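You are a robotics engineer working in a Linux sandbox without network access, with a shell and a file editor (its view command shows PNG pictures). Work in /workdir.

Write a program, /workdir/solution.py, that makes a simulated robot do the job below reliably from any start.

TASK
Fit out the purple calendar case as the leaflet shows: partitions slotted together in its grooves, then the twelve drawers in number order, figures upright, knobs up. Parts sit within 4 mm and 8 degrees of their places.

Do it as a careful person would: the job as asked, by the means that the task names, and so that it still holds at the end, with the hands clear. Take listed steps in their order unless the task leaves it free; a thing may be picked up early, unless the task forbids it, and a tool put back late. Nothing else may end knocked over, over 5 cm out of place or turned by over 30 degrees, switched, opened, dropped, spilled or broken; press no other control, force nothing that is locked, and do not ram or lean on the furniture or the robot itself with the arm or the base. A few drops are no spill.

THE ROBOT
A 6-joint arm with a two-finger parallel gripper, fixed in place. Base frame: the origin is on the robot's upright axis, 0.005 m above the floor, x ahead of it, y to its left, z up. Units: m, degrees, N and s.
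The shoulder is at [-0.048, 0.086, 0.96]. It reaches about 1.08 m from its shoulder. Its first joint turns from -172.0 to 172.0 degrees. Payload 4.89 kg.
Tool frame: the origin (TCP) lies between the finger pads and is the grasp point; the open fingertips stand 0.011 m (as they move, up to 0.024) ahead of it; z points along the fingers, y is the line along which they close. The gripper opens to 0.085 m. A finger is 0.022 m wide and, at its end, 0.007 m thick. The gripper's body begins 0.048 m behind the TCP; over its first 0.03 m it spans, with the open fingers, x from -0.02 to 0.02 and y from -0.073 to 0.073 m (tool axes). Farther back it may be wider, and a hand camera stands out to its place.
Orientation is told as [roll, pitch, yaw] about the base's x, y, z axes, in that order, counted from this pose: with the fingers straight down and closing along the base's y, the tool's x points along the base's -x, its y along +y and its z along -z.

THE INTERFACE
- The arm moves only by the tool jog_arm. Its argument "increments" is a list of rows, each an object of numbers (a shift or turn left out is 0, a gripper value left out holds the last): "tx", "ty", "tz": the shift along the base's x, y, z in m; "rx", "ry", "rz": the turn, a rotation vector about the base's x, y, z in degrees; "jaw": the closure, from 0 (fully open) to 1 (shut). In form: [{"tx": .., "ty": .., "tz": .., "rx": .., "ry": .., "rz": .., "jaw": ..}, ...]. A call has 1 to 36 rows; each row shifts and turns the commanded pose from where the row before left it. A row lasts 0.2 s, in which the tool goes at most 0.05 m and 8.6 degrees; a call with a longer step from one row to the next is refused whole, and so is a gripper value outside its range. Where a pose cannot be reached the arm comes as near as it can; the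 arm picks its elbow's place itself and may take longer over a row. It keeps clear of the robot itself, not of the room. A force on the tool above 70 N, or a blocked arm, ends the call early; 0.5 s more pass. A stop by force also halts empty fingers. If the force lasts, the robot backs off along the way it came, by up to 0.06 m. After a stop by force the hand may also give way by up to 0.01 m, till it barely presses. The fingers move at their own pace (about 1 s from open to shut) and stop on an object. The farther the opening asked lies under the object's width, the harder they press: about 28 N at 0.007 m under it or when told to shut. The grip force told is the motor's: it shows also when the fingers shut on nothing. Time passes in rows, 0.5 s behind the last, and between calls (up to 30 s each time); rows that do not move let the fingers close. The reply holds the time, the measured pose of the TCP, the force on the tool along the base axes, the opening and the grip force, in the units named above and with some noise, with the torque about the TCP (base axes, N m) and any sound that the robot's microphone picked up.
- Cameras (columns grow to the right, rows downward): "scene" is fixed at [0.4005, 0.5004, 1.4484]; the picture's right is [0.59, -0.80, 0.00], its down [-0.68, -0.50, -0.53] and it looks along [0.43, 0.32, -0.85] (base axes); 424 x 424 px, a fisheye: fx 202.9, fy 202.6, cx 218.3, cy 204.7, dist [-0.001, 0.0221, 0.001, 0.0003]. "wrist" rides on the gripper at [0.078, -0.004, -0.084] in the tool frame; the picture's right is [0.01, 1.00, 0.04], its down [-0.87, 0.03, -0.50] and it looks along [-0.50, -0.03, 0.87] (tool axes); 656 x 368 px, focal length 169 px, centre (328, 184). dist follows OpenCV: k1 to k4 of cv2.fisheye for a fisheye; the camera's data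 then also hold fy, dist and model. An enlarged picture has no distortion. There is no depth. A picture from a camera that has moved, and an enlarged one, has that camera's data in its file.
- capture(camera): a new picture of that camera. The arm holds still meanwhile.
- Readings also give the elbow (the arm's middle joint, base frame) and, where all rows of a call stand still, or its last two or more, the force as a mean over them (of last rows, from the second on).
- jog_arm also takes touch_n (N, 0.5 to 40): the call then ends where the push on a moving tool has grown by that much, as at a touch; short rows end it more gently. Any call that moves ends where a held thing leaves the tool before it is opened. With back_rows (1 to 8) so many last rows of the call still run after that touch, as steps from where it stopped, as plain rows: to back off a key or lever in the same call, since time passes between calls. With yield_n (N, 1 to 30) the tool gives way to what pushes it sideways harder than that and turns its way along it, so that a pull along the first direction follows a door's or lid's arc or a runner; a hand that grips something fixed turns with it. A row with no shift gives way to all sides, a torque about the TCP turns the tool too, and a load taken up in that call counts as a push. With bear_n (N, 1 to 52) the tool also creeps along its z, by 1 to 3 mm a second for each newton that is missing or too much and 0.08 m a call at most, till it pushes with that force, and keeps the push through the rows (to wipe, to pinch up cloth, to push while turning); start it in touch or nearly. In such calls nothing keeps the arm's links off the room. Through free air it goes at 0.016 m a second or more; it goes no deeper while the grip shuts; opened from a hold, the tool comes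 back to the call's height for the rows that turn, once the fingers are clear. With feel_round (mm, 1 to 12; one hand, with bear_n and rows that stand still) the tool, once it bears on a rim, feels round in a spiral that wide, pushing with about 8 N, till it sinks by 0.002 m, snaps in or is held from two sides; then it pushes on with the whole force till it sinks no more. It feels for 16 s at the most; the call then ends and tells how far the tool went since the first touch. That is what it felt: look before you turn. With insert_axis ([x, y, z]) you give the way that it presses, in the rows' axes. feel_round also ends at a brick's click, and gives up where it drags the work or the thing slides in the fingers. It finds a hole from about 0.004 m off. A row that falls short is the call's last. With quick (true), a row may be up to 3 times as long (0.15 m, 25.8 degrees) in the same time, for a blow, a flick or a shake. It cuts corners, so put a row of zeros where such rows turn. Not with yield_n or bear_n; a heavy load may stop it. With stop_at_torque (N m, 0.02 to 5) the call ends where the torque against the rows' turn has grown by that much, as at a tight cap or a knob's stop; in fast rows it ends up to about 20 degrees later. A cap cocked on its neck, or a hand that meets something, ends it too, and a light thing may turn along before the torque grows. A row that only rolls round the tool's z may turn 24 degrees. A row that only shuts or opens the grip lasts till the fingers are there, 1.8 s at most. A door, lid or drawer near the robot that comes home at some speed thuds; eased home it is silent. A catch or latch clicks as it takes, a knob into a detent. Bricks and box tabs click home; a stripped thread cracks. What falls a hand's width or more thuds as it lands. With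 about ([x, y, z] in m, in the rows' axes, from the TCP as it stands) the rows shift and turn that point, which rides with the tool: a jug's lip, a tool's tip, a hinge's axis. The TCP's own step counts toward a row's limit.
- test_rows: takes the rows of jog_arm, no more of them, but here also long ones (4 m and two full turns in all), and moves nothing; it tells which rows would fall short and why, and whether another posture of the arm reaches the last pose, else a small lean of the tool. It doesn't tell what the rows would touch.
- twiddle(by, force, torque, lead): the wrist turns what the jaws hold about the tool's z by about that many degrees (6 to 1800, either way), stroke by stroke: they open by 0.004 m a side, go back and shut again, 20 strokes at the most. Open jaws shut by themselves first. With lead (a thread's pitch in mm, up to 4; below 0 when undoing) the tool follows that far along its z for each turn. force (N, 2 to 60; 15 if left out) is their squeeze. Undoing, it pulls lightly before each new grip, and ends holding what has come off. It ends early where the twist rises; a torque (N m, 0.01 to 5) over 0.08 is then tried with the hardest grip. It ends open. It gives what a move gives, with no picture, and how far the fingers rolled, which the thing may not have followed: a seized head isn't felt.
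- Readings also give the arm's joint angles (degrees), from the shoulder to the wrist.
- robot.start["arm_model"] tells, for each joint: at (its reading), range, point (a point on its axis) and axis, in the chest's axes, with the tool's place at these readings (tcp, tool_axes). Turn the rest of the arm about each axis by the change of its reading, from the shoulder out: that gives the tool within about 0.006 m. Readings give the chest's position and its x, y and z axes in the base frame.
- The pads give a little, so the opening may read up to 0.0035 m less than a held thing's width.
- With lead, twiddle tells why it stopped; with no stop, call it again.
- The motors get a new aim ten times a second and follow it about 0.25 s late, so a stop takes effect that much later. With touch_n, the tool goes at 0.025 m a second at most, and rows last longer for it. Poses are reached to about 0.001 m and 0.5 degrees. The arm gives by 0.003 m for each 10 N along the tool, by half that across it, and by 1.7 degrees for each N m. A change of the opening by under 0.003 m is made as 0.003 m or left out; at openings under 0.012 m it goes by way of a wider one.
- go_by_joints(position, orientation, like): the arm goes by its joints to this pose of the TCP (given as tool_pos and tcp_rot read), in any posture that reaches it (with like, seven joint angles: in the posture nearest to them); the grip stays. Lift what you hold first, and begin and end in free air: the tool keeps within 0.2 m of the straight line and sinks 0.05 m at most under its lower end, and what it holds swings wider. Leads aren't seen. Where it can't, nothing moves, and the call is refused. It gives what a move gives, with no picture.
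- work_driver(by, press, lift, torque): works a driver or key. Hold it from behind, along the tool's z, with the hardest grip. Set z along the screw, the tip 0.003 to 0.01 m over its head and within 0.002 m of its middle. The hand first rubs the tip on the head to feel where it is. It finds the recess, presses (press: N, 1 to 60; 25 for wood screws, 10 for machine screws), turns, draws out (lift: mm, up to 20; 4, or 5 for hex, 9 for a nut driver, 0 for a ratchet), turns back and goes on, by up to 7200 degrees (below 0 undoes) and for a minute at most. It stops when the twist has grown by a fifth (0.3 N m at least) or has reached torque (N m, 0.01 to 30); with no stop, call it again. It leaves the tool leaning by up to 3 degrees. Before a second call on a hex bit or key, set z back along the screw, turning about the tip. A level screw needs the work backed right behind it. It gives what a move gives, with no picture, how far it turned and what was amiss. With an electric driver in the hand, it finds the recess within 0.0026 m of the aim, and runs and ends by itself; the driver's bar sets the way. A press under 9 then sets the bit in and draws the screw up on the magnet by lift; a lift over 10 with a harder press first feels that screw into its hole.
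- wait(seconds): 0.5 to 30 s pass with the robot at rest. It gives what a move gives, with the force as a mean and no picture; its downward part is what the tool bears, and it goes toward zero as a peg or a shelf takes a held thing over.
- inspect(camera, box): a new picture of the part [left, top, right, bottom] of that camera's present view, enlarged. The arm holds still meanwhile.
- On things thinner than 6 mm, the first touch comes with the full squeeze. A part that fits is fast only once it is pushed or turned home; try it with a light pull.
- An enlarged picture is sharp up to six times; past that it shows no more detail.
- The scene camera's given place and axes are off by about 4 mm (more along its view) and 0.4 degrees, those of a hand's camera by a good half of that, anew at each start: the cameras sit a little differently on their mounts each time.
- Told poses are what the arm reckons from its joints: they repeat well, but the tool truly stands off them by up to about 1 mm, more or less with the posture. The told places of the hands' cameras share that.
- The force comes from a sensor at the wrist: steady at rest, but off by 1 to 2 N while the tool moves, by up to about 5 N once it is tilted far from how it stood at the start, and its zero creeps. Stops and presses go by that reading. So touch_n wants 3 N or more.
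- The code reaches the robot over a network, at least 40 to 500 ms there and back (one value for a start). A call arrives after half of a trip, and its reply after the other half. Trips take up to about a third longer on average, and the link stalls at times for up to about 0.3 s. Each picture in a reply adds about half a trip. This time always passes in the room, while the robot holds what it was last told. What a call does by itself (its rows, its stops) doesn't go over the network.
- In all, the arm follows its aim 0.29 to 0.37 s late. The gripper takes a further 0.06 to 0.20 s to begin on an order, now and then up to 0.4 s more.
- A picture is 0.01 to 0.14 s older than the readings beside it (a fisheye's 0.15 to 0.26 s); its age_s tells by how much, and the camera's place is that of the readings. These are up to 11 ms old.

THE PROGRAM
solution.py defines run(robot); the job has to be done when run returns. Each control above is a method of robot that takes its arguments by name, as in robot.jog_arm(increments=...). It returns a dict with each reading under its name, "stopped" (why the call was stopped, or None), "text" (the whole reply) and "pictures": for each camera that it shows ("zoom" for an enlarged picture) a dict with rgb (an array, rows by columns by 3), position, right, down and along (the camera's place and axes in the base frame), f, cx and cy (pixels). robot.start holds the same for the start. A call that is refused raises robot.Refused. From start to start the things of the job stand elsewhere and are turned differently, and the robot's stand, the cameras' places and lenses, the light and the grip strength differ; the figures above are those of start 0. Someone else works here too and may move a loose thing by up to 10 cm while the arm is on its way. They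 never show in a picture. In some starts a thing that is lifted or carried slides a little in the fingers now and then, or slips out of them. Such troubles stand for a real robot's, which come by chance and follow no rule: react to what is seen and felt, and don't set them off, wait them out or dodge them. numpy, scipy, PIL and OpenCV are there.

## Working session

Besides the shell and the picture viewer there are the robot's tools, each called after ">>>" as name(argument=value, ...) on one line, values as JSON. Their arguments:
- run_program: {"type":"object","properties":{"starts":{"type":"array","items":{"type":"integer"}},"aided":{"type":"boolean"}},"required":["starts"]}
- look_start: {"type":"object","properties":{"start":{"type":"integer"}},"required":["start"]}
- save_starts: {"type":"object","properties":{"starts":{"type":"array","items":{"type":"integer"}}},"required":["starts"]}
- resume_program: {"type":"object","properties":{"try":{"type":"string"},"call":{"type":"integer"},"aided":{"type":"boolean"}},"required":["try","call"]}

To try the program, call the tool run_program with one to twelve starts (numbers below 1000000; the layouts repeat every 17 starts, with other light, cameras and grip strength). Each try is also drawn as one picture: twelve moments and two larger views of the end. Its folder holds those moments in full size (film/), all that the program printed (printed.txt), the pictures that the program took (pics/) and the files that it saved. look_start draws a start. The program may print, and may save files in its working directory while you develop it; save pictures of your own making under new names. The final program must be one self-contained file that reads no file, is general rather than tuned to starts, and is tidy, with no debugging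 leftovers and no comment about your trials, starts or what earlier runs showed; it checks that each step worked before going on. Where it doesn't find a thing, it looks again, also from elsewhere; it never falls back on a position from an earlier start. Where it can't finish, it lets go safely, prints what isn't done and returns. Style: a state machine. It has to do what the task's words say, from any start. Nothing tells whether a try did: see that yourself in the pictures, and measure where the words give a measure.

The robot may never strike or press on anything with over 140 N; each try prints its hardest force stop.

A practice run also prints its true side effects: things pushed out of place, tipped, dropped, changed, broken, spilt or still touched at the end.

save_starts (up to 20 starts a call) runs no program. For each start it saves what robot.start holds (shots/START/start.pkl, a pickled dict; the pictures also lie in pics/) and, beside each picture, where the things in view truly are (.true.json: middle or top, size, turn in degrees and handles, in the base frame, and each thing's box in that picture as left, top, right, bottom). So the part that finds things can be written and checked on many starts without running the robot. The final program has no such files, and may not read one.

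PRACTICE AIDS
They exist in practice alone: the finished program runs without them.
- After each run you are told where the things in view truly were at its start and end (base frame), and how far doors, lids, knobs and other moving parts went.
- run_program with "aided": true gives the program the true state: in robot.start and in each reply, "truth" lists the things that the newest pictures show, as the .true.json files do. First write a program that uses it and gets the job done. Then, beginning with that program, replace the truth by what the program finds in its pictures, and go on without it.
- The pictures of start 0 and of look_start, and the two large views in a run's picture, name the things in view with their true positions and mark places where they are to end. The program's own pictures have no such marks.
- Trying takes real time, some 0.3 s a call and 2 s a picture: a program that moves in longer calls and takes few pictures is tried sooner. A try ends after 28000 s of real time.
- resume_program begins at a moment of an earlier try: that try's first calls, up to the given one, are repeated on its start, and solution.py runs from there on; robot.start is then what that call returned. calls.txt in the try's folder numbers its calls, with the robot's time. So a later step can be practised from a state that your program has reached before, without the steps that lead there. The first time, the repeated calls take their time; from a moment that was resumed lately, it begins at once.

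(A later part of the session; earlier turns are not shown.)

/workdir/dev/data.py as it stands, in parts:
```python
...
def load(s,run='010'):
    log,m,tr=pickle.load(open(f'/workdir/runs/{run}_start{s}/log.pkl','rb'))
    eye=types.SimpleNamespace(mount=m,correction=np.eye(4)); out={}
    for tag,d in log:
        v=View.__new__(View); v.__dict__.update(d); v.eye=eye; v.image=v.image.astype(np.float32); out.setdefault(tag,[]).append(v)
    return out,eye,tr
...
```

```bash
cd /workdir && cat src/50_find.py src/55_lost.py
```

```text
# ---------------------------------------------------------------- finding things in pictures

def rectangles(view, centre, radius, halves, grain, count):
    """The level rectangles near a point that lie best on edges, as (frame, index of its half sizes)."""
    found = []
    step = np.degrees(1.3 * grain / np.max(halves))
    for yaw in np.arange(0, 90 if np.ptp(halves[0]) < grain else 180, step):
        plane = flat(*centre, yaw)
        colours, shown = view.plan(plane, (radius, radius), grain)
        shade, shown = np.log(colours + 12), cv2.erode(shown.astype(np.uint8), None, borderValue=0)
        slopes = [np.linalg.norm(cv2.Sobel(shade, -1, *order, scale=1 / 4), axis=2) for order in ((1, 0), (0, 1))]
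        edges = [shown * np.maximum(a - 1.5 * b, 0) / (a + 0.06) for a, b in (slopes, slopes[::-1])]
        for index, half in enumerate(halves):
            wide, high = np.round(half / grain).astype(int)
            upright, level = cv2.blur(edges[0], (1, 2 * high - 1)), cv2.blur(edges[1], (2 * wide - 1, 1))
            score = (upright[high:-high, :-2 * wide] * upright[high:-high, 2 * wide:]
                     * level[:-2 * high, wide:-wide] * level[2 * high:, wide:-wide]).clip(0) ** 0.25
            for row, column in np.argwhere((score > 0.2) & (score == cv2.dilate(score, np.ones((5, 5))))):
                offset = (np.array([column + wide, row + high]) - len(shown) // 2) * grain
                found.append((score[row, column], plane @ frame(np.r_[offset, 0]), index))
    kept = []
    for _, pose, index in sorted(found, key=lambda entry: -entry[0]):
        if len(kept) < count and all(distance(pose, other) > 3 * grain or abs(index - i) > 1 for other, i in kept):
            kept.append((pose, index))
    return kept


def purple(colours):
    red, green, blue = np.moveaxis(colours, -1, 0)
    return (red + 2 * blue - 3 * green) / (red + green + blue + 10) > 0.12


def sight_case(view, centre, radius, units):
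    """The case in one picture, taking its rim to lie at the centre's height. Returns a fit and its unit."""
    best, camera, outline = (Fit(None, 0.0), None), inverse(view.pose), case_outline()
    walls = outline[:, :3] - outline[:, 6:9] * CASE_WALL / 2
    for guess, index in rectangles(view, centre, radius, np.outer(units, CASE_HALF - CASE_WALL), 0.0025, 12):
        x, quality = fit_outline([view], scaled(outline, units[index]),
                                 lambda v, _: camera @ guess @ flat(v[0], v[1], 0, v[2]) @ enlarged(v[3]),
                                 [0.005, 0.005, 3, 0.03 if len(units) > 1 else 0.001], [0.006, 0.004, 0.002])
        pose, unit = guess @ flat(x[0], x[1], 0, x[2]), units[index] * (1 + x[3])
        colours, shown = view.colours(apply(pose, walls * unit))
        quality *= np.mean(shown & purple(colours))
        if quality > best[0].quality:
            best = Fit(pose, quality), unit
    return best


def measure_case(views, guess, unit):
    """Fits the case, its unit and the camera's place on the hand to pictures from several sides."""
    def place(v, i):
        camera = frame(v[11 + 3 * i:14 + 3 * i]) @ views[i].told @ nudge(v[5:11])
        return inverse(camera) @ guess @ flat(*v[:4]) @ enlarged(v[4])

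    spread = [0.02] * 3 + [5, 0.05] + [0.002] * 3 + [0.25] * 3 + [0.0002] * 3 * len(views)
    x, quality = fit_outline(views, scaled(case_outline(), unit), place, spread, [0.008, 0.005, 0.003, 0.0015, 0.001])
    return Fit(guess @ flat(*x[:4]), quality), unit * (1 + x[4]), nudge(x[5:11])


def has_label(view, case, unit):
    """Whether the case's front wall bears the golden lettering; None if the wall is hidden."""
    wall = case @ frame(np.array([0, -CASE_HALF[1], -LABEL_AT]) * unit, turn("x", 90))
    colours, shown = view.plan(wall, (60 * unit, 18 * unit), unit)
    gold = np.log((colours[..., 1] + 5) / (colours[..., 2] + 5))
    margins, band = np.r_[2:8, -8:-2], np.r_[13:24]
    clear = shown.all(0) & purple(colours[2:8].mean(0)) & purple(colours[-8:-2].mean(0))
    if clear.mean() < 0.25:
        return None
    return np.median((gold[band].mean(0) - gold[margins].mean(0))[clear]) > 0.12


def detail(image):
    return cv2.GaussianBlur(image, (0, 0), 0.7) - cv2.GaussianBlur(image, (0, 0), 2.5)


@cache
def figure(number):
    """A drawer's figure, dark on light, at one pixel a unit."""
    canvas = np.ones((23 * 8, 35 * 8), np.float32)
    for place, digit in enumerate(str(number)):
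        points = np.array([[int(c, 16) for c in point] for point in STROKES[int(digit)].split()])
        middle = 17.5 + (place - (len(str(number)) - 1) / 2) * DIGIT_PITCH, 11.5
        cv2.polylines(canvas, [np.int32(((points - (4, 7.5)) * (1.05, 1) + middle) * 8)], False, 0, 25)
    return detail(cv2.GaussianBlur(cv2.resize(canvas, (35, 23), interpolation=cv2.INTER_AREA), (0, 0), 1.1))


def read_figure(view, pose, unit):
    """The number that a drawer at this pose shows, and how alike the picture and that figure are."""
    colours, shown = view.plan(pose @ frame((0, FIGURE_AT * unit, 0)), (20 * unit, 14 * unit), unit)
    if shown.mean() < 0.9 or unit_vector(view.pose[:3, 3] - pose[:3, 3]) @ pose[:3, 2] < 0.3:
        return None, 0.0
    face = detail(colours.sum(2))
    likeness = [cv2.matchTemplate(face, figure(n), cv2.TM_CCOEFF_NORMED).max() for n in range(1, 13)]
    return 1 + int(np.argmax(likeness)), max(likeness)


def has_knob(view, pose, unit):
    """Whether the face at this pose has an even border, and a golden knob over its figure."""
    edges = drawer_outline()[:, :3]
    places = edges[edges[:, 2] == 0] * 0.85, box_corners((-3, KNOB_AT - 3, 10), (3, KNOB_AT + 3, KNOB_HEIGHT))
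    border, knob = (np.log(colours[shown] + 5) for colours, shown in (view.colours(apply(pose, p * unit)) for p in places))
    if len(border) < 20 or len(knob) < 3:
        return False
    face = np.median(border, axis=0)
    tint = np.median(knob, axis=0) - face
    return np.mean(np.abs(border - face).max(1) < 0.2) > 0.78 and tint[0] - tint[2] > 0.25


def sight_drawers(view, centre, radius, unit):
    """The upright drawers with their faces at the centre's height, as {number: fit}."""
    found, outline = {}, scaled(drawer_outline(), unit)
    for square, _ in rectangles(view, centre, radius, [np.full(2, DRAWER * unit / 2)], 0.0016, 60):
        guess = max((square @ flat(0, 0, 0, yaw) for yaw in (0, 90, 180, 270)),
                    key=lambda pose: read_figure(view, pose, unit)[1])
        if read_figure(view, guess, unit)[1] > 0.5:
            fit = fit_pose([view], outline, guess, [0.003, 0.003, 0.0005, 0.1, 0.1, 4], [0.003, 0.002, 0.001])
            number, likeness = read_figure(view, fit.pose, unit)
            quality = fit.quality * likeness
            if quality > (found[number].quality if number in found else 0.6) and has_knob(view, fit.pose, unit):
                found[number] = Fit(fit.pose, quality)
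    return found


def ridges(views, centre, radius, unit):
    """Light, level strips of a partition's length that all views agree on, as (frame, length), best first."""
    grain, found = 0.0015, []
    plans = [view.plan(frame(centre), (radius, radius), grain) for view in views]
    grey = np.min([np.where(shown, colours.min(2), 999) for colours, shown in plans], axis=0)
    grey, middle = np.log(grey + 12).astype(np.float32), len(grey) // 2
    for yaw in np.arange(0, 180, 1.5):
        turned = cv2.warpAffine(grey, cv2.getRotationMatrix2D((middle, middle), yaw, 1), grey.shape, borderValue=9)
        ridge = turned - (np.roll(turned, 3, axis=0) + np.roll(turned, -3, axis=0)) / 2
        ridge = np.clip(ridge / 0.15, 0, 1) * (cv2.dilate(turned, None) < 6) - 0.5
        for length in (LONG, SHORT):
            score = cv2.blur(ridge, (int(length * unit / grain) | 1, 1)) * length
            for row, column in np.argwhere((score > 0.25 * length) & (score == cv2.dilate(score, np.ones((5, 31))))):
                offset = frame(((column - middle) * grain, (row - middle) * grain, 0))
                found.append((score[row, column], flat(*centre, yaw) @ offset, length))
    kept = []
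    for _, pose, length in sorted(found, key=lambda entry: -entry[0]):
        if not any(in_line(pose, other, 0.004) for other, _ in kept):
            kept.append((pose, length))
    return kept


def in_line(pose, other, within):
    x, y, _ = apply(inverse(other), pose[:3, 3])
    return abs(x) < 0.1 and abs(y) < within


def partition_contrast(views, pose, length, unit):
    """The contrast along a partition's length or at either of its ends, whichever is least."""
    outline = partition_outline(length)
    pieces = np.abs(outline[:, 3]) > 0.5, outline[:, 0] == length / 2, outline[:, 0] == -length / 2
    return min(contrast(views, scaled(outline[piece], unit), pose) for piece in pieces)


def sight_partitions(views, centre, radius, unit):
    """The partitions that stand on the table at the centre's height, or in the stand, as (fit, length)."""
    found = []
    for top, length in ridges(views, centre + UP * (DEPTH + STAND_BASE) * unit, radius, unit)[:24]:
        near = sorted(views, key=lambda view: distance(view.pose, top) + ~view.shows(view.project(top[:3, 3])))[:3]
        outline = scaled(partition_outline(length), unit)
        for slant, sunk in (0, 0), (-5, 0), (5, 0), (0, STAND_BASE * unit):
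            pose = raised(top, -sunk) @ frame(axes=turn("x", slant))
            pose = best_pose(near, outline, pose, y=either_way(0.003, 0.0005), rz=either_way(1.2, 0.4))
            pose = best_pose(near, outline, pose, x=either_way(0.016, 0.001))
            pose = fit_pose(near, outline, pose, [0.003, 0.003, 0.001, 2, 0.3, 2], [0.001, 0.0007]).pose
            found.append((Fit(pose, partition_contrast(near, pose, length, unit)), length))
    kept = []
    for fit, length in sorted(found, key=lambda entry: -entry[0].quality):
        if fit.quality > 0.45 and not any(in_line(fit.pose, other.pose, 0.015) for other, _ in kept):
            kept.append((fit, length))
    return kept
# ---------------------------------------------------------------- finding a part in any pose

def straight_edges(view, least):
    """The picture's straight edges of at least this angle, as the rays to their two ends."""
    found = [np.zeros((0, 4))]
    for channel in np.moveaxis(np.log(view.image + 25) - np.log(25), 2, 0):
        lines = cv2.createLineSegmentDetector(quant=0.7).detect(np.uint8(channel * 105))[0]
        found += [] if lines is None else [lines[:, 0]]
    ends = np.vstack(found).reshape(-1, 2, 2)
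    rays = view.rays(ends[view.shows(ends).any(1)])
    return rays[np.linalg.norm(rays[:, 0] - rays[:, 1], axis=1) > least]


def lines_in_room(views, longest):
    """Edges of one picture that meet edges of another, as their two ends in the room."""
    found, edges = [], [(view.pose[:3, 3], straight_edges(view, longest * 0.9 + 0.02)) for view in views]
    for (here, rays), (there, others) in permutations(edges, 2):
        own, planes = (unit_vector(np.cross(pair[:, 0], pair[:, 1])) for pair in (rays, others))
        i, j = np.nonzero(np.abs(own @ planes.T) < 0.97)
        ranges = (planes[j] @ (there - here))[:, None] / (np.einsum("nek,nk->ne", rays[i], planes[j]) + 1e-12)
        ends = here + rays[i] * ranges[..., None]
        sides = others[j] - unit_vector(ends.mean(1) - there)[:, None]
        found.append(ends[(sides.prod(1).sum(1) < 0) & (np.linalg.norm(np.ptp(ends, axis=1), axis=1) < 1.1 * longest)])
    return np.vstack(found)


def frames_along(lines):
    frames = np.tile(np.eye(4), (len(lines), 1, 1))
    along = unit_vector(lines[:, 1] - lines[:, 0])
    across = unit_vector(np.cross(UP, along))
    frames[:, :3] = np.stack([along, across, np.cross(along, across), lines.mean(1)], -1)
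    return frames


def sight_boxes(views, lines, size):
    """Poses of a box of this size that have an edge along one of the lines and lie well on the pictures."""
    frames, kept, half = frames_along(lines), [], size / 2
    line = edge(half * (-0.6, 0, 0), half * (0.6, 0, 0), 12, (UP, -UP))
    for i in np.argsort(-contrast(views, line, frames)):
        if len(kept) < 50 and all((np.abs(apply(T, lines[i])) > (size[0], 0.002, 0.002)).any() for T in kept):
            kept.append(inverse(frames[i]))
    found, hinge, outline = [], frame(half * (0, 1, 0)), box_outline(half, np.int32(size / 0.018 + 1))
    hinged = np.hstack([apply(hinge, outline[:, :3]), outline[:, 3:]])
    for T, side in product(kept, (0, 180)):
        pose = best_pose(views, hinged, inverse(T) @ flat(0, 0, 0, side), 2.0, rx=np.arange(0, 360, 5),
                         x=either_way(0.3 * size[0] - 0.005, size[0] / 14)) @ hinge
        found.append(best_pose(views, outline, pose, 2.0, x=either_way(0.2 * size[0], 0.0015)))
    return found
```

```bash
cd /workdir && cat src/60_parts.py src/70_table.py
```

```text
# ---------------------------------------------------------------- the parts

# A way to take a part, in the part's frame: the tool's pose once it holds the part, the opening to come
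# with, the width that the fingers should then find, how unsafe it is, whether the part can be seated by
# it, and the poses that the open fingers go through, if they have to lift an edge before they shut.
Grip = namedtuple("Grip", "tool gap width cost firm scoop", defaults=(False, ()))


def tips_at(point, axes, gap=0.0):
    return frame(point, axes) @ frame((0, 0, -tip_length(gap)))


def turned_about(point, axes):
    return frame(point, axes) @ frame(-np.asarray(point))


def tint(colours):
    shade = np.log(colours + 5)
    return shade - shade.mean(-1, keepdims=True)


class Part:
    """A part's frame lies in the middle of its top. Its seats are given in the case's frame."""

    def __init__(self, name, size, outline, seats, unit):
        self.name, self.seats, self.unit = name, seats, unit
        self.size = np.array([*size, DEPTH]) * unit
        self.centre = -UP * self.size / 2
        self.outline = scaled(outline, unit)
        self.boxes = [box_corners(-self.size / 2, self.size / 2) + self.centre]
        self.skin, self.normals = box_skin(self.size / 2)
        self.pose = None        # None while it is lost
        self.home = None        # where it was first seen
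        self.near = None        # where to look for it
        self.tint = None
        self.done = False

    @property
    def corners(self):
        return np.vstack(self.boxes)

    def put(self, pose):
        self.pose, self.near = pose, apply(pose, self.centre)
        self.home = self.near if self.home is None else self.home

    def tints(self, views, pose):
        """The tints on the faces that the part would turn to the camera at this pose."""
        found = []
        for view in views:
            colours, shown = view.colours(apply(pose, self.skin))
            found.append(tint(colours[shown & ((view.seen_from(pose, self.skin) * self.normals).sum(1) > 0.25)]))
        return np.vstack(found)

    def recognise(self, views, guess):
        """Fits the part's box, turns it the way that its marks show, and tells how like the part it looks."""
        outline = box_outline(self.size / 2, np.int32(self.size / 0.004 + 1))
        fit = fit_pose(views, outline, guess, [0.004] * 3 + [4] * 3, [0.003, 0.002, 0.001])
        tints = self.tints(views, fit.pose)
        if fit.quality < 0.6 or len(tints) < 50:
            return Fit(fit.pose, 0.0)
        alike = np.abs(tints - (np.median(tints, axis=0) if self.tint is None else self.tint)).max(1) < 0.1
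        poses = [fit.pose @ turned_about(self.centre, axes) for axes in self.symmetries]
        marks = [self.marks(views, pose) for pose in poses]
        pose = fit_pose(views, self.outline, poses[np.argmax(marks)], [0.002] * 3 + [2] * 3, [0.002, 0.001]).pose
        return Fit(self.at_rest(pose), fit.quality * contrast(views, outline, fit.pose) * alike.mean() + max(marks) / 3)


class Partition(Part):
    standoff = 0.07
    elbow_room = -0.001
    symmetries = np.eye(3), turn("x", 180)

    def __init__(self, length, offset, unit):
        seat = flat(0, offset * unit, 0, 0) if length == LONG else flat(offset * unit, 0, 0, 90)
        super().__init__("a long partition" if length == LONG else "a short partition", (length, BOARD),
                         partition_outline(length), [seat, seat @ flat(0, 0, 0, 180)], unit)
        self.length = length
        self.grips = [*self.face_grips(), *self.scooping_grips(), *self.edge_grips()]

    def face_grips(self):
        """By its faces, from the top edge; best near the middle, beside the slot."""
        for yaw, tilt in product((0, 180), range(-25, 41, 5)):
            axes = hand_axes(yaw, (0, tilt))
            best = 0.015 * np.sign(axes[0, 0]) * (self.length == LONG)
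            for x, depth in product(either_way(self.size[0] / 2 - 0.01, 0.015), (0.018, 0.01)):
                firm = depth > 0.015 and abs(x - best) < (0.001 if self.length == LONG else 0.035)
                if firm or tilt % 20 == 0:
                    cost = max(0, -0.2 * tilt) + 400 * abs(x - best) + 25 * (depth < 0.015)
                    yield Grip(tips_at((x, 0, -depth), axes), 0.022 if firm else 0.016, self.size[1], cost, firm)

    def scooping_grips(self):
        """The same for a board that leans or lies: one finger goes under the top edge and raises it."""
        gap = 0.038
        for x, yaw, tilt, side, rise in product(either_way(0.03, 0.015), (0, 180), (-20, 0, 20), (-1, 1), (20, 35, 45)):
            def rolled(degrees):
                return turned_about(2 * self.centre, turn("x", side * degrees))

            tool = tips_at((x, 0, -0.018), hand_axes(yaw, (0, tilt)))
            wide = frame(axes=turn("x", side * rise)) @ frame((0, side * (self.size[1] - gap) / 2, -0.002)) @ tool
            scoop = [frame(rolled(degrees)[:3, 3]) @ wide for degrees in (-6, rise / 3, rise - 14)]
            yield Grip(tool, gap, self.size[1], 15 + rise / 3 + 400 * abs(x) + abs(tilt) / 2, False, scoop)

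    def edge_grips(self):
        """Across its height, for a board that lies."""
        for x, yaw, side, beyond, tilt in product(either_way(self.size[0] / 2 - 0.02, 0.018), (0, 180), (-90, 90),
                                                  (0.005, 0.0012), ((0, 0), (0, -20), (0, 20), (-12, 0), (12, 0))):
            tool = tips_at((x, 0, -self.size[1] / 2 - beyond), hand_axes(yaw, tilt), self.size[2])
            cost = 300 * abs(x) + abs(tilt[0]) + 10 * (beyond < 0.004)
            yield Grip(frame(self.centre, turn("x", side)) @ tool, self.size[2] + 0.014, self.size[2], cost)

    def rests(self, table):
        """Places to take it anew from: standing across the case, else lying across it."""
        places = [table.case @ flat(x * self.unit, 0, 0, yaw + skew)
                  for x, yaw, skew in product(either_way(30, 5), (90, 270), (-25, 0, 25))]
        crossings = [(place, apply(inverse(table.case) @ place, ((-PITCH / 2 * self.unit, 0, 0), (PITCH / 2 * self.unit, 0, 0)))) for place in places]
        return ([raised(place, self.size[2]) for place, at in crossings if np.abs(wrap(at[:, 0] / self.unit, PITCH)).min() > 9],
                [raised(place, self.size[1] / 2) @ frame(axes=turn("x", side)) @ frame(-self.centre)
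                 for place in places for side in (-90, 90)])

    def marks(self, views, pose):
        """How well its slots show."""
        top, faces = (-4 if self.length == LONG else 20 - DEPTH), ((0, 1, 0), (0, -1, 0))
        sides = [edge((x + side, 0, top), (x + side, 0, top - 16), 8, faces)
                 for x in slots_of(self.length) for side in (-0.6 * BOARD, 0.6 * BOARD)]
        return contrast(views, scaled(np.vstack(sides), self.unit), pose)

    def at_rest(self, pose):
        """A board that only leans a little in its slot is taken as upright over its foot."""
        if lean(pose) > 8 or abs(pose[2, 0]) > 0.025:
            return pose
        return flat(*apply(pose, 1.4 * self.centre)[:2], pose[2, 3], heading(pose))

    def refit(self, view, pose):
        """Seen edge on, the top shows the board's place along and across it, and its heading."""
        if lean(pose) > 0.1:
            return fit_pose([view], self.outline, pose, [0.0003] * 3 + [0.2] * 3, [0.002, 0.001])
        top = self.outline[self.outline[:, 2] == 0]
        pose = best_pose([view], top, pose, 2.0, y=either_way(0.008, 0.0004), rz=either_way(4, 0.4))
        pose = best_pose([view], top, pose, 2.0, x=either_way(0.006, 0.0003))
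        return fit_pose([view], top, pose, [0.002, 0.001, 0.0003, 0.01, 0.01, 1], [0.001, 0.0005])

    def gripped(self, hold):
        """The fingers set the board square between them."""
        axes = spin(swing(hold[:3, 1], np.array([0, np.sign(hold[1, 1]), 0]))) @ hold[:3, :3]
        return frame(hold[:3, 3] * (1, 0, 1), axes)

    def refit_held(self, view, pose):
        top = self.outline[self.outline[:, 2] == 0]
        top[:, 6:9] = 0
        return fit_pose([view], top, pose, [1e-6, 0.001, 1e-6, 0.001, 0.001, 1], [0.001, 0.0005])

    def slide_seen(self, eye, pose):
        """How far along its length the held board is off this pose, by where its top's colour ends."""
        side = np.sign(pose[:3, 0] @ eye.arm.pose[:3, 0])
        offsets = either_way(0.018, 0.0001)
        line = apply(pose, np.outer(side * (self.size[0] / 2 + offsets), (1, 0, 0)))
        colours, shown = eye.look(line).colours(line)
        shade = cv2.GaussianBlur(np.log(colours[shown] + 12), (1, 7), 0)
        change = np.linalg.norm(shade[12:] - shade[:-12], axis=1)
        if change.max(initial=0) < 0.2:
            raise Trouble(f"the end of {self.name} isn't in view")
        first = np.argmax(change > 0.2)
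        return side * offsets[shown][first + change[first:first + 14].argmax() + 6]


class Drawer(Part):
    standoff = 0.045
    elbow_room = 0.008
    symmetries = Rotation.create_group("O").as_matrix()

    def __init__(self, number, unit):
        row, column = divmod(number - 1, 4)
        seat = frame(np.array([column - 1.5, 1 - row, 0]) * PITCH * unit)
        super().__init__(f"drawer {number}", (DRAWER, DRAWER), drawer_outline(), [seat], unit)
        self.number = number
        self.knob = np.array([0, KNOB_AT, 0.6 * KNOB_HEIGHT]) * unit
        self.boxes.append(box_corners((-KNOB_RADIUS, KNOB_AT - KNOB_RADIUS, 0),
                                      (KNOB_RADIUS, KNOB_AT + KNOB_RADIUS, KNOB_HEIGHT)) * unit)
        self.grips = [*self.knob_grips(), *self.body_grips()]

    def knob_grips(self):
        """By its knob, from any side."""
        for yaw, tilt in product(range(0, 360, 15), (-90, -75, -60, -50, -40, -30, -20, -10, 0, 15, 30, 40, 50, 75, 90)):
            tool = tips_at((0, self.knob[1], 0.002 + 0.011 * np.sin(np.radians(abs(tilt)))), hand_axes(yaw, (0, tilt)))
            if box_distance(apply(tool, hand_points(0.034)), np.eye(4), self.boxes[0]) > 0:
                yield Grip(tool, 0.034, 2 * KNOB_RADIUS * self.unit, abs(tilt) / 10, -30 <= tilt <= 15)

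    def body_grips(self):
        """Across its body, clear of the knob."""
        for axis, around, yaw in product(range(3), range(0, 360, 15), (0, 180)):
            closing = np.eye(3)[axis]
            axes = spin(closing * around) @ spin(swing(np.eye(3)[1], closing)) @ hand_axes(yaw)
            tool = tips_at(self.centre - 0.007 * axes[:, 2], axes, self.size[axis])
            if axis != 2 or axes[1, 2] > 0.4:
                yield Grip(tool, self.size[axis] + 0.016, self.size[axis], (30, 50, 40)[axis])

    def rests(self, table):
        """Places to take it anew from, where drawers have stood: upright, else on a side."""
        places = [flat(*drawer.home[:2], table.z, yaw) for drawer in table.drawers if drawer.home is not None
                  for yaw in range(0, 360, 30)]
        sides = [frame(UP * self.size[0] / 2, turn("zx", (roll, 90))) @ frame(-self.centre) for roll in (0, 90, 180, 270)]
        return [raised(place, self.size[2]) for place in places], [place @ side for place in places[::2] for side in sides]

    def marks(self, views, pose):
        """How well its knob and its figure show; below zero where they are missed."""
        gold = [0.0]
        for view in views:
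            sight = self.knob + np.outer(np.arange(0, 0.06, 0.002), view.seen_from(pose, self.knob))
            colours, shown = view.colours(apply(pose, self.knob + box_corners([-0.002] * 3, [0.002] * 3)))
            if shown.all() and box_distance(sight, np.eye(4), self.boxes[0]) > 0.001:
                gold.append(np.clip(np.median(-1.5 * tint(colours)[:, 2]) - 0.6, -0.2, 0.4))
        if max(gold) == 0:
            return sum(gold) / len(views)
        number, likeness = max((read_figure(view, pose, self.unit) for view in views), key=lambda read: read[1])
        return max(gold) + np.mean(gold) + (likeness > 0.65) * (0.5 if number == self.number else 0.0)

    def at_rest(self, pose):
        return pose if lean(pose) > 2 else flat(*pose[:3, 3], heading(pose))

    def refit(self, view, pose):
        if lean(pose) > 0.1:
            return fit_pose([view], self.outline, pose, [0.001] * 3 + [0.5] * 3, [0.002, 0.001, 0.0005])
        shifts = either_way(0.008, 0.001)
        pose = best_pose([view], self.outline, pose, 3.0, x=shifts, y=shifts, rz=either_way(6, 2))
        return fit_pose([view], self.outline, pose, [0.005, 0.005, 0.002, 0.01, 0.01, 3], [0.002, 0.002, 0.001, 0.0005])

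    def gripped(self, hold):
        """The fingers bring the knob to their middle."""
        return frame((0, -apply(hold, self.knob)[1], 0)) @ hold

    def refit_held(self, view, pose):
        return fit_pose([view], self.outline, pose, [0.003] * 3 + [4] * 3, [0.004, 0.002, 0.001, 0.0005])
# ---------------------------------------------------------------- what stands on the table

Plan = namedtuple("Plan", "grip target cost")


def awkwardness(tools):
    """A cost for each of a stack of tool poses, for being turned and tilted."""
    axes = tools[..., :3, :3] @ DOWN
    twist = np.arctan2(axes[..., 1, 0] - axes[..., 0, 1], axes[..., 0, 0] + axes[..., 1, 1])
    tilt = np.degrees(np.arccos(axes[..., 2, 2].clip(-1, 1)))
    return np.where(tilt < 62, twist ** 2 + (tilt / 8) ** 2, np.inf)


class Table:
    """The case, the stand and the parts as last seen, and the room that they leave the hand."""

    def __init__(self, arm, case, unit):
        self.arm, self.case, self.unit = arm, case, unit
        self.z = case[2, 3] - CASE_HEIGHT * unit
        self.box = box_corners(np.r_[-CASE_HALF, -CASE_HEIGHT], np.r_[CASE_HALF, 0]) * unit
        sides = [(self.box[self.box @ out > 0], out) for out in np.vstack([np.eye(3)[:2], -np.eye(3)[:2]])]
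        self.walls = [np.vstack([side, side - out * (CASE_WALL + CASE_LINER) * unit]) for side, out in sides]
        self.partitions = ([Partition(LONG, offset, unit) for offset in slots_of(SHORT)]
                           + [Partition(SHORT, offset, unit) for offset in slots_of(LONG)])
        self.drawers = [Drawer(number, unit) for number in range(1, 13)]
        self.parts = self.partitions + self.drawers
        self.stand = None
        self.misses = []        # tool poses at which a grip has failed

    @property
    def rim(self):
        return apply(self.case, self.box[1::2])

    @property
    def overhead(self):
        return self.case[2, 3] + KNOB_HEIGHT * self.unit + 0.012

    @property
    def known_ground(self):
        """Points of the table where things of the job have stood; the room between them is free."""
        return np.vstack([self.rim] + [point for part in self.parts for point in (part.home, part.near)
                                       if point is not None])

    def in_free_room(self, point, margin):
        hull = cv2.convexHull(np.float32(np.vstack([self.known_ground, self.arm.pivot])[:, :2]))
        return cv2.pointPolygonTest(hull, (float(point[0]), float(point[1])), True) > -margin

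    def over_case(self, point):
        return (np.abs(apply(inverse(self.case), point)[:2]) < CASE_HALF * self.unit + 0.004).all()

    def seats(self, part):
        return [self.case @ seat for seat in part.seats]

    def height_in_seat(self, part):
        """How far a part stands out of its seat; None if it isn't in there."""
        for seat in self.seats(part):
            offset = apply(inverse(seat), part.pose[:3, 3])
            if np.abs(offset[:2]).max() < 0.003 and offset[2] < 0.6 * part.size[2] and angle(part.pose, seat) < 6:
                return offset[2]
        return None

    def in_stand(self):
        return [part for part in self.partitions if not part.done and part.pose is not None and lean(part.pose) < 1
                and abs(part.pose[2, 3] - self.z - (DEPTH + STAND_BASE) * self.unit) < STAND_BASE * self.unit / 2
                and not self.over_case(part.near)]

    def solids(self, leaving_out):
        """Everything but these parts, as boxes: (pose, corners)."""
        boxes = [(self.case, wall) for wall in self.walls]
        if self.stand is not None:
            boxes += [(self.stand, box_corners(*STAND_RAIL) * (side, 1, 1) * self.unit) for side in (-1, 1)]
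        return boxes + [(self.seats(part)[0] if part.done else part.pose, box) for part in self.parts
                        if part.pose is not None and part not in leaving_out for box in part.boxes]

    def clearance(self, points, leaving_out):
        points = points[points[:, 2] < self.overhead]
        return min(box_distance(points, pose, box) for pose, box in self.solids(leaving_out))

    # ------------------------------------------------------------ taking in what is seen

    def upright_drawers(self, view):
        """The drawers that stand on the table, as (number, fit)."""
        found = sight_drawers(view, view.middle(self.z + DEPTH * self.unit), 0.3, self.unit)
        return [(number, fit) for number, fit in found.items() if not self.over_case(fit.pose[:3, 3])]

    def note_drawers(self, sightings):
        """Takes in the best sighting of each drawer and each place."""
        seen = []
        for number, fit in sorted(sightings, key=lambda entry: -entry[1].quality):
            drawer = self.drawers[number - 1]
            there = [other for other in self.drawers if other.pose is not None and distance(fit.pose, other.pose) < 0.03]
            if not drawer.done and not set(seen) & {drawer, *there}:
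                for other in there:
                    other.pose = None
                drawer.put(drawer.at_rest(fit.pose))
                seen.append(drawer)

    def loose_partitions(self, views, centre, radius):
        found = sight_partitions(views, np.r_[centre[:2], self.z], radius, self.unit)
        return [(fit.pose, length) for fit, length in found if not self.over_case(fit.pose[:3, 3])]

    def note_partitions(self, views, centre):
        """Takes in the standing partitions, the farthest from the robot first. Returns their poses."""
        found = self.loose_partitions(views, centre, 0.25)
        for kind in (LONG, SHORT):
            parts = [part for part in self.partitions if part.length == kind and not part.done]
            poses = [pose for pose, length in found if length == kind][:len(parts)]
            for part in parts:
                part.pose = None
            for part, pose in zip(parts, sorted(poses, key=lambda T: -np.hypot(*T[:2, 3]))):
                part.put(part.at_rest(pose))
        poses = [part.pose for part in self.partitions if part.pose is not None and not part.done]
        if len(poses) == len(self.partitions):
            self.stand = at_height(min(poses, key=lambda T: sum(distance(T, other) for other in poses)), self.z)
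        return poses

    def note_part(self, part, views, centre):
        """Takes in the part if the views show it, in whatever pose, apart from all that is known."""
        lines, solids = lines_in_room(views, part.size[0]), self.solids([part])
        lines = lines[(lines[..., 2].min(1) > self.z - 0.003) & (lines[..., 2].max(1) < self.z + 0.14)
                      & (np.linalg.norm(lines.mean(1) - centre, axis=1) < 0.2)]
        for pose, box in solids:
            lines = lines[beyond_box(lines, pose, box).max((1, 2)) > 0.003]
        fits = []
        for guess in sight_boxes(views, lines, part.size):
            core = apply(guess, part.centre + (part.skin - part.centre) * (0.5, 0.5, 0.3))
            inside = np.any([beyond_box(core, pose, box).max(1) < 0.002 for pose, box in solids], axis=0)
            if inside.mean() < 0.25:
                fits.append(part.recognise(views, guess))
        fit = max(fits, key=lambda entry: entry.quality, default=Fit(None, 0.0))
        if fit.quality > 0.5:
            part.put(fit.pose)
        return fits

    # ------------------------------------------------------------ planning

    def admits(self, tools, gap, moving):
        """Whether the hand can come along its fingers to the first of these poses, go through them, and leave."""
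        poses = [*tools, tools[0] @ frame((0, 0, -0.012)), tools[0] @ frame((0, 0, -0.03))]
        if not self.arm.reaches(*poses, raised(tools[-1], 0.08), tools[0] @ frame((0, 0, -0.07))):
            return False
        if self.arm.posture(tools[0]).forearm < self.z + 0.14 or not self.in_free_room(apply(tools[0], -0.2 * UP), 0.04):
            return False
        hands = (apply(tool, hand_points(gap)) for tool in poses)
        return all(hand[:, 2].min() > self.z - 0.0005 and self.clearance(hand, moving) > 0.0005 for hand in hands)

    def plan(self, part, pose, targets, grips, moving=(), suits=lambda target: True):
        """The handiest way to bring a part from this pose to one of the targets by one of the grips, or None."""
        if not targets or not grips:
            return None
        tools, places, moving = np.array([grip.tool for grip in grips]), np.array(targets), [part, *moving]
        costs = (np.array([grip.cost for grip in grips]) + awkwardness(pose @ tools))[:, None]
        costs = costs + awkwardness(places @ tools[:, None])
        lengths = np.linalg.norm(places[:, :3, 3] - pose[:3, 3], axis=1)
        can_take = cache(lambda i: self.admits([pose @ T for T in grips[i].scoop or [tools[i]]], grips[i].gap, moving))
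        can_stay = cache(lambda k: suits(targets[k]))
        order = np.argsort(costs + 40 * lengths, axis=None)[:np.isfinite(costs).sum()]
        for i, k in zip(*np.unravel_index(order, costs.shape)):
            if can_take(i) and self.admits([targets[k] @ tools[i]], grips[i].gap, moving) and can_stay(k):
                return Plan(grips[i], targets[k], costs[i, k])
        return None

    def plan_seating(self, part, pose, moving=()):
        """A board is seated only from upright, since the camera can't see how it is pitched in the hand."""
        if isinstance(part, Partition) and lean(pose) > 1:
            return None
        return self.plan(part, pose, self.seats(part), [grip for grip in part.grips if grip.firm], moving)

    def plan_rest(self, part, pose, grips):
        """To a rest where it is upright, or else to one from which it can be brought to such a rest."""
        points = np.vstack([part.skin, part.corners])
        upright, lying = ([T for T in rests if self.clearance(apply(T, points), [part]) > part.elbow_room]
                          for rests in part.rests(self))
        return self.plan(part, pose, upright, grips) or self.plan(
            part, pose, lying, grips, suits=lambda rest: self.plan(part, rest, upright, part.grips))

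    def plan_drag(self, part, again):
        """To slide a part into the open under the shut fingertips."""
        def room(shift):
            moved = apply(frame(shift) @ part.pose, part.skin)
            return (min(self.clearance(moved, [part]), 0.03) + min(self.clearance(moved - 0.7 * shift, [part]), 0)
                    + 0.2 * shift @ self.arm.inward(part.near) + self.in_free_room(part.near + shift, 0.02))

        shift = max((0.04 * turn("z", yaw + 25 * again)[0] for yaw in range(0, 360, 60 if again else 15)), key=room)
        rising = part.normals @ part.pose[2, :3]
        top = apply(part.pose, part.skin[rising == rising.max()].mean(0))
        grips = [Grip(inverse(part.pose) @ tips_at(top + 0.004 * UP, hand_axes(yaw, (0, tilt))), 0.0, 0.0, 0.0)
                 for yaw, tilt in product(range(0, 360, 20), (0, -15, -30, -45))]
        return self.plan(part, part.pose, [frame(shift) @ part.pose], grips)

    def plan_draw(self, part):
        """A partition by which to draw the stand along, and the motion, that bring this part within reach."""
        parts = self.in_stand()
        handle = min(parts, key=lambda other: np.linalg.norm(other.near - self.arm.pivot))
        toward = handle.pose[:3, 1] * np.sign(handle.pose[:3, 1] @ self.arm.inward(handle.near))
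        moves = sorted(product(np.arange(0, 0.11, 0.015), either_way(18, 6)), key=lambda m: 400 * m[0] + abs(m[1]))
        for shift, yaw in moves:
            motion = frame(turn("z", yaw / 2) @ toward * shift) @ turned_about(handle.near, turn("z", yaw))
            swept = np.vstack([apply(motion @ other.pose, other.outline[:, :3] * (1, 12, 1)) for other in parts])
            plan = self.clearance(swept[swept[:, 2] > self.z + 0.03], parts) > 0.003 and self.plan_seating(part, motion @ part.pose, parts)
            if plan and plan.cost < 0.6 * AWKWARD:
                return handle, motion
        return part, None
```

```bash
cd /workdir && cat build.py dev/ed.py dev/spy.py dev/trace.py dev/data.py dev/drops.py dev/exp4.py
```

```text
import glob,sys
src='\n\n'.join(open(f).read().rstrip('\n')+'\n' for f in sorted(glob.glob('/workdir/src/*.py')))
open('/workdir/dev/sol.py','w').write(src)
if len(sys.argv)>1 and sys.argv[1]=='final': open('/workdir/solution.py','w').write(src)
elif len(sys.argv)>1:
    open('/workdir/solution.py','w').write(src+'\n\n'+'\n\n'.join(open(f).read() for f in sys.argv[1:]))
def sub(f,a,b):
    f='/workdir/src/'+{'H':'10_head','A':'20_arm','E':'30_eye','F':'40_fit','S':'50_find','L':'55_lost','P':'60_parts','T':'70_table','J':'80_job'}[f]+'.py'
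    s=open(f).read(); assert s.count(a)==1,(f,a,s.count(a)); open(f,'w').write(s.replace(a,b))
import pickle,time
np.set_printoptions(suppress=True,linewidth=200,precision=2)
def mm(T): return np.r_[T[:3,3]*1000,spin_of(T[:3,:3])]
class Spy:
    def __init__(s,robot): s.r=robot; s.start=robot.start; s.Refused=robot.Refused; s.truth=robot.start.get('truth'); s.n=0
    def __getattr__(s,name):
        def f(**k):
            r=getattr(s.r,name)(**k); s.n+=1
            if r.get('truth'): s.truth=r['truth']
            if r['stopped']: print('   [call',s.n,r['stopped'][:60],r.get('contact_force'),r.get('moment'),r.get('finger_gap'),']')
            if 'sound' in r['text'] or 'heard' in r['text']: print('   [',s.n,[l for l in r['text'].split('\n') if 'sound' in l or 'heard' in l],']')
            return r
        return f
NAMES='one two three four five six seven eight nine ten eleven twelve'.split()
def true_of(job,part):
    tr=job.robot.truth or []
    key='day %s drawer'%NAMES[part.number-1] if isinstance(part,Drawer) else 'partition'
    return [(t['name'][:9],t['centre'],t['yaw'],t['tilt'],t['foot_top_z']) for t in tr if key in t['name']]
def wrap_state(name):
    f=getattr(Job,name)
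    def g(self):
        n0=self.robot.n
        if name=='recover': print('!! recover',self.robot.n,self.part and self.part.name,self.arm.gap,mm(self.arm.pose)[:3])
        try: return f(self)
        finally:
            x=''
            if name=='measure_case' and self.table: x=(mm(self.table.case),self.table.unit*210600,mm(self.eye.correction),(self.robot.start.get('truth') or [''])[0])
            if name=='choose': x=(self.part and self.part.name,self.motion is not None and mm(self.motion))
            if name=='insert' and self.hold is not None: x=(mm(inverse(self.plan.target)@self.arm.pose@self.hold),self.arm.reading['contact_force'])
            if name=='check' and self.part.pose is not None: x=mm(inverse(self.table.seats(self.part)[0])@self.part.pose)
            if name=='search' and self.part: x=('!!',self.part.pose is not None and mm(self.part.pose),true_of(self,self.part))
            if name=='inspect': x=[d.pose is not None and mm(inverse(self.table.seats(d)[0])@d.pose)[[0,1,5]].round(1).tolist() for d in self.table.drawers]
            print(name,n0,self.robot.n,x)
    setattr(Job,name,g)
for st in State:
    if st is not State.END: wrap_state(st.name.lower())
def wrap_refit(cls):
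    f=cls.refit
    def g(self,view,pose,held):
        r=f(self,view,pose,held); print('   refit',held,round(r.quality,2),mm(inverse(pose)@r.pose)); return r
    cls.refit=g
wrap_refit(Drawer); wrap_refit(Partition)
_fc=Job.follow_case
def fc(self):
    c=self.table.case; r=_fc(self); print('   case',r,mm(inverse(c)@self.table.case)[[0,1,5]]); return r
Job.follow_case=fc
_pr=Job.press
def pr(self,*a):
    r=_pr(self,*a); print('   press',round(r*1000,1),self.arm.reading['contact_force']); return r
Job.press=pr
_lk=Eye.look; LOOKS=[]
def lk(self,*a,**k):
    v=_lk(self,*a,**k); LOOKS.append((self.robot.n,self.arm.gap)); return v
Eye.look=lk
def run(robot):
    job=Job(Spy(robot))
    try: job.run()
    finally:
        T=job.table
        pickle.dump(dict(mount=job.eye.mount,correction=job.eye.correction,looks=LOOKS,case=T and T.case,unit=T and T.unit,parts=T and [(p.pose,p.done) for p in T.parts],start={k:v for k,v in robot.start.items() if k!='pictures'}),open('state.pkl','wb'))
    print(' '*3000)
import sys,glob,pickle,types
sys.path[:0]=['/workdir','/workdir/dev']
from sol import *
import sol
from mont import mont
np.set_printoptions(suppress=True,linewidth=200,precision=2)
def mm(T): return np.r_[T[:3,3]*1000,spin_of(T[:3,:3])]
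STARTS=[102,105,107,108,109,110,112,113,115,118]
def load(s,run='010'):
    log,m,tr=pickle.load(open(f'/workdir/runs/{run}_start{s}/log.pkl','rb'))
    eye=types.SimpleNamespace(mount=m,correction=np.eye(4)); out={}
    for tag,d in log:
        v=View.__new__(View); v.__dict__.update(d); v.eye=eye; v.image=v.image.astype(np.float32); out.setdefault(tag,[]).append(v)
    return out,eye,tr
def bgr(im): return np.ascontiguousarray(np.clip(im,0,255).astype(np.uint8)[...,::-1])
import json,os
class Run:
    def __init__(s,pat):
        s.d=glob.glob('/workdir/runs/'+pat)[0]; s.st=pickle.load(open(s.d+'/state.pkl','rb')); s.u=s.st['unit']; s.case=s.st['case']
        s.eye=types.SimpleNamespace(mount=s.st['mount'],correction=s.st['correction'],arm=types.SimpleNamespace(gap=0))
        s.files=sorted(glob.glob(s.d+'/pics/*_zoom.png'),key=lambda f:int(os.path.basename(f).split('_')[0])); s.looks=s.st['looks']; s.calls=[l[0] for l in s.looks]
    def view(s,call):
        i=s.calls.index(call); f=s.files[i]; j=json.load(open(f[:-3]+'json')); j['rgb']=cv2.imread(f)[...,::-1]; s.eye.arm.gap=s.looks[i][1]; return View(s.eye,j)
    def between(s,a,b): return [s.view(c) for c in s.calls if a<c<=b]
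def draw(v,*items,mask=True):
    im=bgr(v.image)
    if mask: cv2.drawContours(im,cv2.findContours(1-v.open,cv2.RETR_LIST,cv2.CHAIN_APPROX_SIMPLE)[0],-1,(0,255,0),1)
    for (o,P),c in zip(items,[(0,0,255),(255,255,0),(0,255,255),(255,0,255)]*9):
        at,_,_,sh=traced(v,inverse(v.pose)@P,o)
        for p in at[sh]: cv2.circle(im,tuple(np.round(p*4).astype(int).tolist()),5,c,-1,cv2.LINE_AA,2)
    return im
import sys; sys.path.insert(0,'/workdir/dev')
from data import *
NAMES='one two three four five six seven eight nine ten eleven twelve'.split()
def samples(pat='014_*'):
    for d in sorted(glob.glob('/workdir/runs/'+pat)):
        L=pickle.load(open(d+'/log.pkl','rb')); eye=types.SimpleNamespace(mount=L['mount'],correction=L['correction'])
        arm=Arm(types.SimpleNamespace(start=L['start']))
        T0=Table(arm,L['log'][0]['case'],L['unit'])
        for e in L['log']:
            s=types.SimpleNamespace(**e); s.name=d[-3:]+':'+(str(s.i-4) if s.i>4 else 'p%d'%s.i); s.u=L['unit']; s.first=L['first']; vs=[]
            for w in e['views']:
                v=View.__new__(View); v.__dict__.update(w); v.eye=eye; v.image=v.image.astype(np.float32); vs.append(v)
            s.views=vs; s.T=T=T0; T.case=e['case']
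            for p,f,(pose,done) in zip(T.parts,L['first'],e['parts']):
                if f is not None: p.put(p.at_rest(f))
                p.pose,p.done=pose,done
            P=L['first'][:5]; T.stand=at_height(min(P,key=lambda A:sum(distance(A,o) for o in P)),T.z)
            s.part=T.parts[s.i]
            s.true=[t for t in s.truth if (('day %s '%NAMES[s.i-5]) if s.i>4 else ('long' if s.i<2 else 'short')) in t['name']]
            yield s
ROUND=((0,(-0.15,0,0.22)),(70,(-0.03,-0.13,0.23)),(0,(0.04,0,0.27)),(-70,(-0.03,0.13,0.23)),(0,(-0.06,0.03,0.26)))
def run(robot):
    spy=Spy(robot); job=Job(spy); arm=job.arm
    rng=np.random.default_rng(int(abs(robot.start['tool_pos'][2]*1e4+robot.start['tool_pos'][0]*1e7)))
    job.find_case(); job.measure_case(); job.survey(); T=job.table; log=[]
    first=[p.pose for p in T.parts]
    kindA=rng.random()<0.55
    n0=int(rng.integers(0,3)) if kindA else 5+int(rng.integers(0,5))
    print('kind',kindA,n0)
    def save(): pickle.dump(dict(log=log,mount=job.eye.mount,correction=job.eye.correction,unit=T.unit,first=first,start={k:v for k,v in robot.start.items() if k!='pictures'}),open('log.pkl','wb'))
    for i,part in enumerate(T.parts[:5] if kindA else T.parts):
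        job.part=part; job.motion=None
        try:
            if i<n0:
                st=job.choose(); k=0
                while not part.done and k<40:
                    k+=1
                    try: st=getattr(job,st.name.lower())()
                    except Trouble as t:
                        print(st,t)
                        if st is State.CHECK: part.done=True
                        st=job.after_trouble(st)
                continue
            job.approach(); job.take()
            arm.move(raised(arm.aim,0.02),step=0.012)
            z=T.overhead+DEPTH*T.unit
            goal=at_height(job.plan.target,z)@inverse(job.hold); up=at_height(arm.aim,goal[2,3])
            a=arm.way(arm.aim,up); b=arm.way(up,goal); poses=[arm.aim]+a+b+b[-1:]*3
            rows=[dict(zip(("tx","ty","tz","rx","ry","rz"),np.r_[q[:3,3]-p[:3,3],spin_of(q[:3,:3]@p[:3,:3].T)].tolist())) for p,q in zip(poses,poses[1:])]
            k=len(a)+1+int(rng.random()**1.5*min(len(b),9 if kindA else 12))
            rows[k]['jaw']=0.6; arm.jog(rows[:k+2]); arm.aim=arm.pose; arm.set_gap(0.03)
            here=apply(arm.pose@job.hold,part.body.mean(0)); back=(part.middle-here)*(1,1,0); job.hold=None
            c=here+unit_vector(back)*min(0.04,np.linalg.norm(back)/2); c[2]=T.z+0.03
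            arm.move(raised(arm.aim,0.05))
            views=[job.look_at(c,0.18 if kindA else 0.13,o,y) for y,o in ROUND]
            log.append(dict(i=i,centre=c,truth=spy.truth,case=T.case,parts=[(p.pose,p.done) for p in T.parts],views=[{k:(v.astype(np.float16) if k=='image' else v) for k,v in w.__dict__.items() if k!='eye'} for w in views]))
            print(i,k-len(a),len(b),c); part.pose=None
        except Trouble as t:
            print(i,t); job.hold=None; arm.set_gap(0.03); arm.move(raised(arm.aim,0.08)); part.pose=None
    save(); print(' '*3000)
```

```bash
cd /workdir && cat dev/t_lost.py dev/t_plan.py; python3 -c "
import pickle
for f in ('res0','res1'):
    r=pickle.load(open('dev/%s.pkl'%f,'rb')); print(len(r),list(r)[:60]); k=list(r)[0]; print(r[k])
"
```

```text
import sys,time; sys.path.insert(0,'/workdir/dev')
from drops import *
known={}; res={}
for s in samples(sys.argv[1]):
    T,p=s.T,s.part
    for (r,i),P in known.items():
        if r==s.name[:3]: T.parts[i].pose=P
    t0=time.time(); p.pose=None; fits=T.note_part(p,s.views,s.centre); fits.sort(key=lambda f:-f.quality); P=fits[0].pose; known[s.name[:3],s.i]=P; res[s.name]=P
    second=next((f.quality for f in fits if np.linalg.norm(apply(P,p.centre)-apply(f.pose,p.centre))>0.03),0)
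    cen=apply(P,(p.corners.min(0)+p.corners.max(0))/2)
    t=min(s.true,key=lambda t:np.linalg.norm(cen-t['centre'])) if s.true else None
    tn=p.tints(s.views,P)
    print(s.name,'%.2f/%.2f'%(fits[0].quality,second),'m%.2f a%.2f'%(p.marks(s.views,P),(np.abs(tn-np.median(tn,axis=0)).max(1)<0.1).mean()),round(lean(P)),t and (t['tilt'],round(np.linalg.norm(cen-t['centre'])*1000,1).item()),'%.0fs'%(time.time()-t0),flush=True)
pickle.dump(res,open('/workdir/dev/res%s.pkl'%sys.argv[2],'wb'))
import sys,time,json; sys.path.insert(0,'/workdir/dev')
from data import *
names='one two three four five six seven eight nine ten eleven twelve'.split()
def world(s):
    st=pickle.load(open(f'/workdir/shots/{s}/start.pkl','rb')); arm=Arm(types.SimpleNamespace(start=st)); tr={}
    for f in glob.glob(f'/workdir/shots/{s}/**/*.true.json',recursive=True):
        j=json.load(open(f)); j=j if isinstance(j,list) else next(v for v in j.values() if isinstance(v,list))
        for t in j: tr[(t['name'],tuple(t.get('centre',())))]=t
    tr=list(tr.values()); cs=[t for t in tr if 'case' in t['name']][0]; u=cs['size'][0]/210.6
    T=Table(arm,flat(*cs['centre'][:2],cs['foot_top_z'][1],cs['yaw']),u)
    ps=sorted([t for t in tr if t['name'].endswith('partition')],key=lambda t:(t['name'],t['centre'][0]))
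    for p,t in zip(T.partitions,ps): p.pose=flat(*t['centre'][:2],t['foot_top_z'][1],t['yaw'])
    for t in tr:
        if 'drawer' in t['name']: T.drawers[names.index(t['name'].split()[1])].pose=flat(*t['centre'][:2],T.z+DEPTH*u,t['yaw'])
    return T
if __name__=='__main__':
  for s in range(17):
    T=world(s); t0=time.time(); out=[]
    for p in T.parts:
        out.append('?' if p.pose is None else '%.0f'%T.plan(p,p.pose,T.seats(p))[1])
    t1=time.time(); p,pl=T.plan_draw()
    print(s,*out,'|',None if p is None else (T.parts.index(p),((pl.target[:2,3]-p.pose[:2,3])*1000).round(),round(wrap(heading(pl.target)-heading(p.pose)))),'%.1f %.1f'%(t1-t0,time.time()-t1))
39 ['210:4', '210:5', '210:6', '210:7', '210:8', '210:9', '210:10', '210:11', '210:12', '211:2', '211:3', '211:4', '211:5', '211:6', '211:7', '211:8', '211:9', '211:10', '211:11', '211:12', '212:p1', '212:p2', '212:p3', '212:p4', '213:1', '213:2', '213:3', '213:4', '213:5', '213:6', '213:7', '213:8', '213:9', '213:10', '213:11', '213:12', '214:p2', '214:p3', '214:p4']
[[ 0.91420296 -0.40525664  0.          0.71001956]
 [ 0.40525664  0.91420296  0.          0.11636448]
 [ 0.          0.          1.          0.79132797]
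 [ 0.          0.          0.          1.        ]]
31 ['216:5', '216:6', '216:7', '216:8', '216:9', '216:10', '216:11', '217:3', '217:4', '217:5', '217:6', '217:7', '217:8', '217:9', '217:10', '217:11', '217:12', '218:2', '218:3', '218:4', '218:5', '218:6', '218:7', '218:8', '218:9', '218:10', '218:11', '218:12', '219:p2', '219:p3', '219:p4']
[[-0.09070621  0.9958777   0.          0.87448416]
 [-0.9958777  -0.09070621 -0.         -0.04024897]
 [-0.          0.          1.          0.78793889]
 [ 0.          0.          0.          1.        ]]
```

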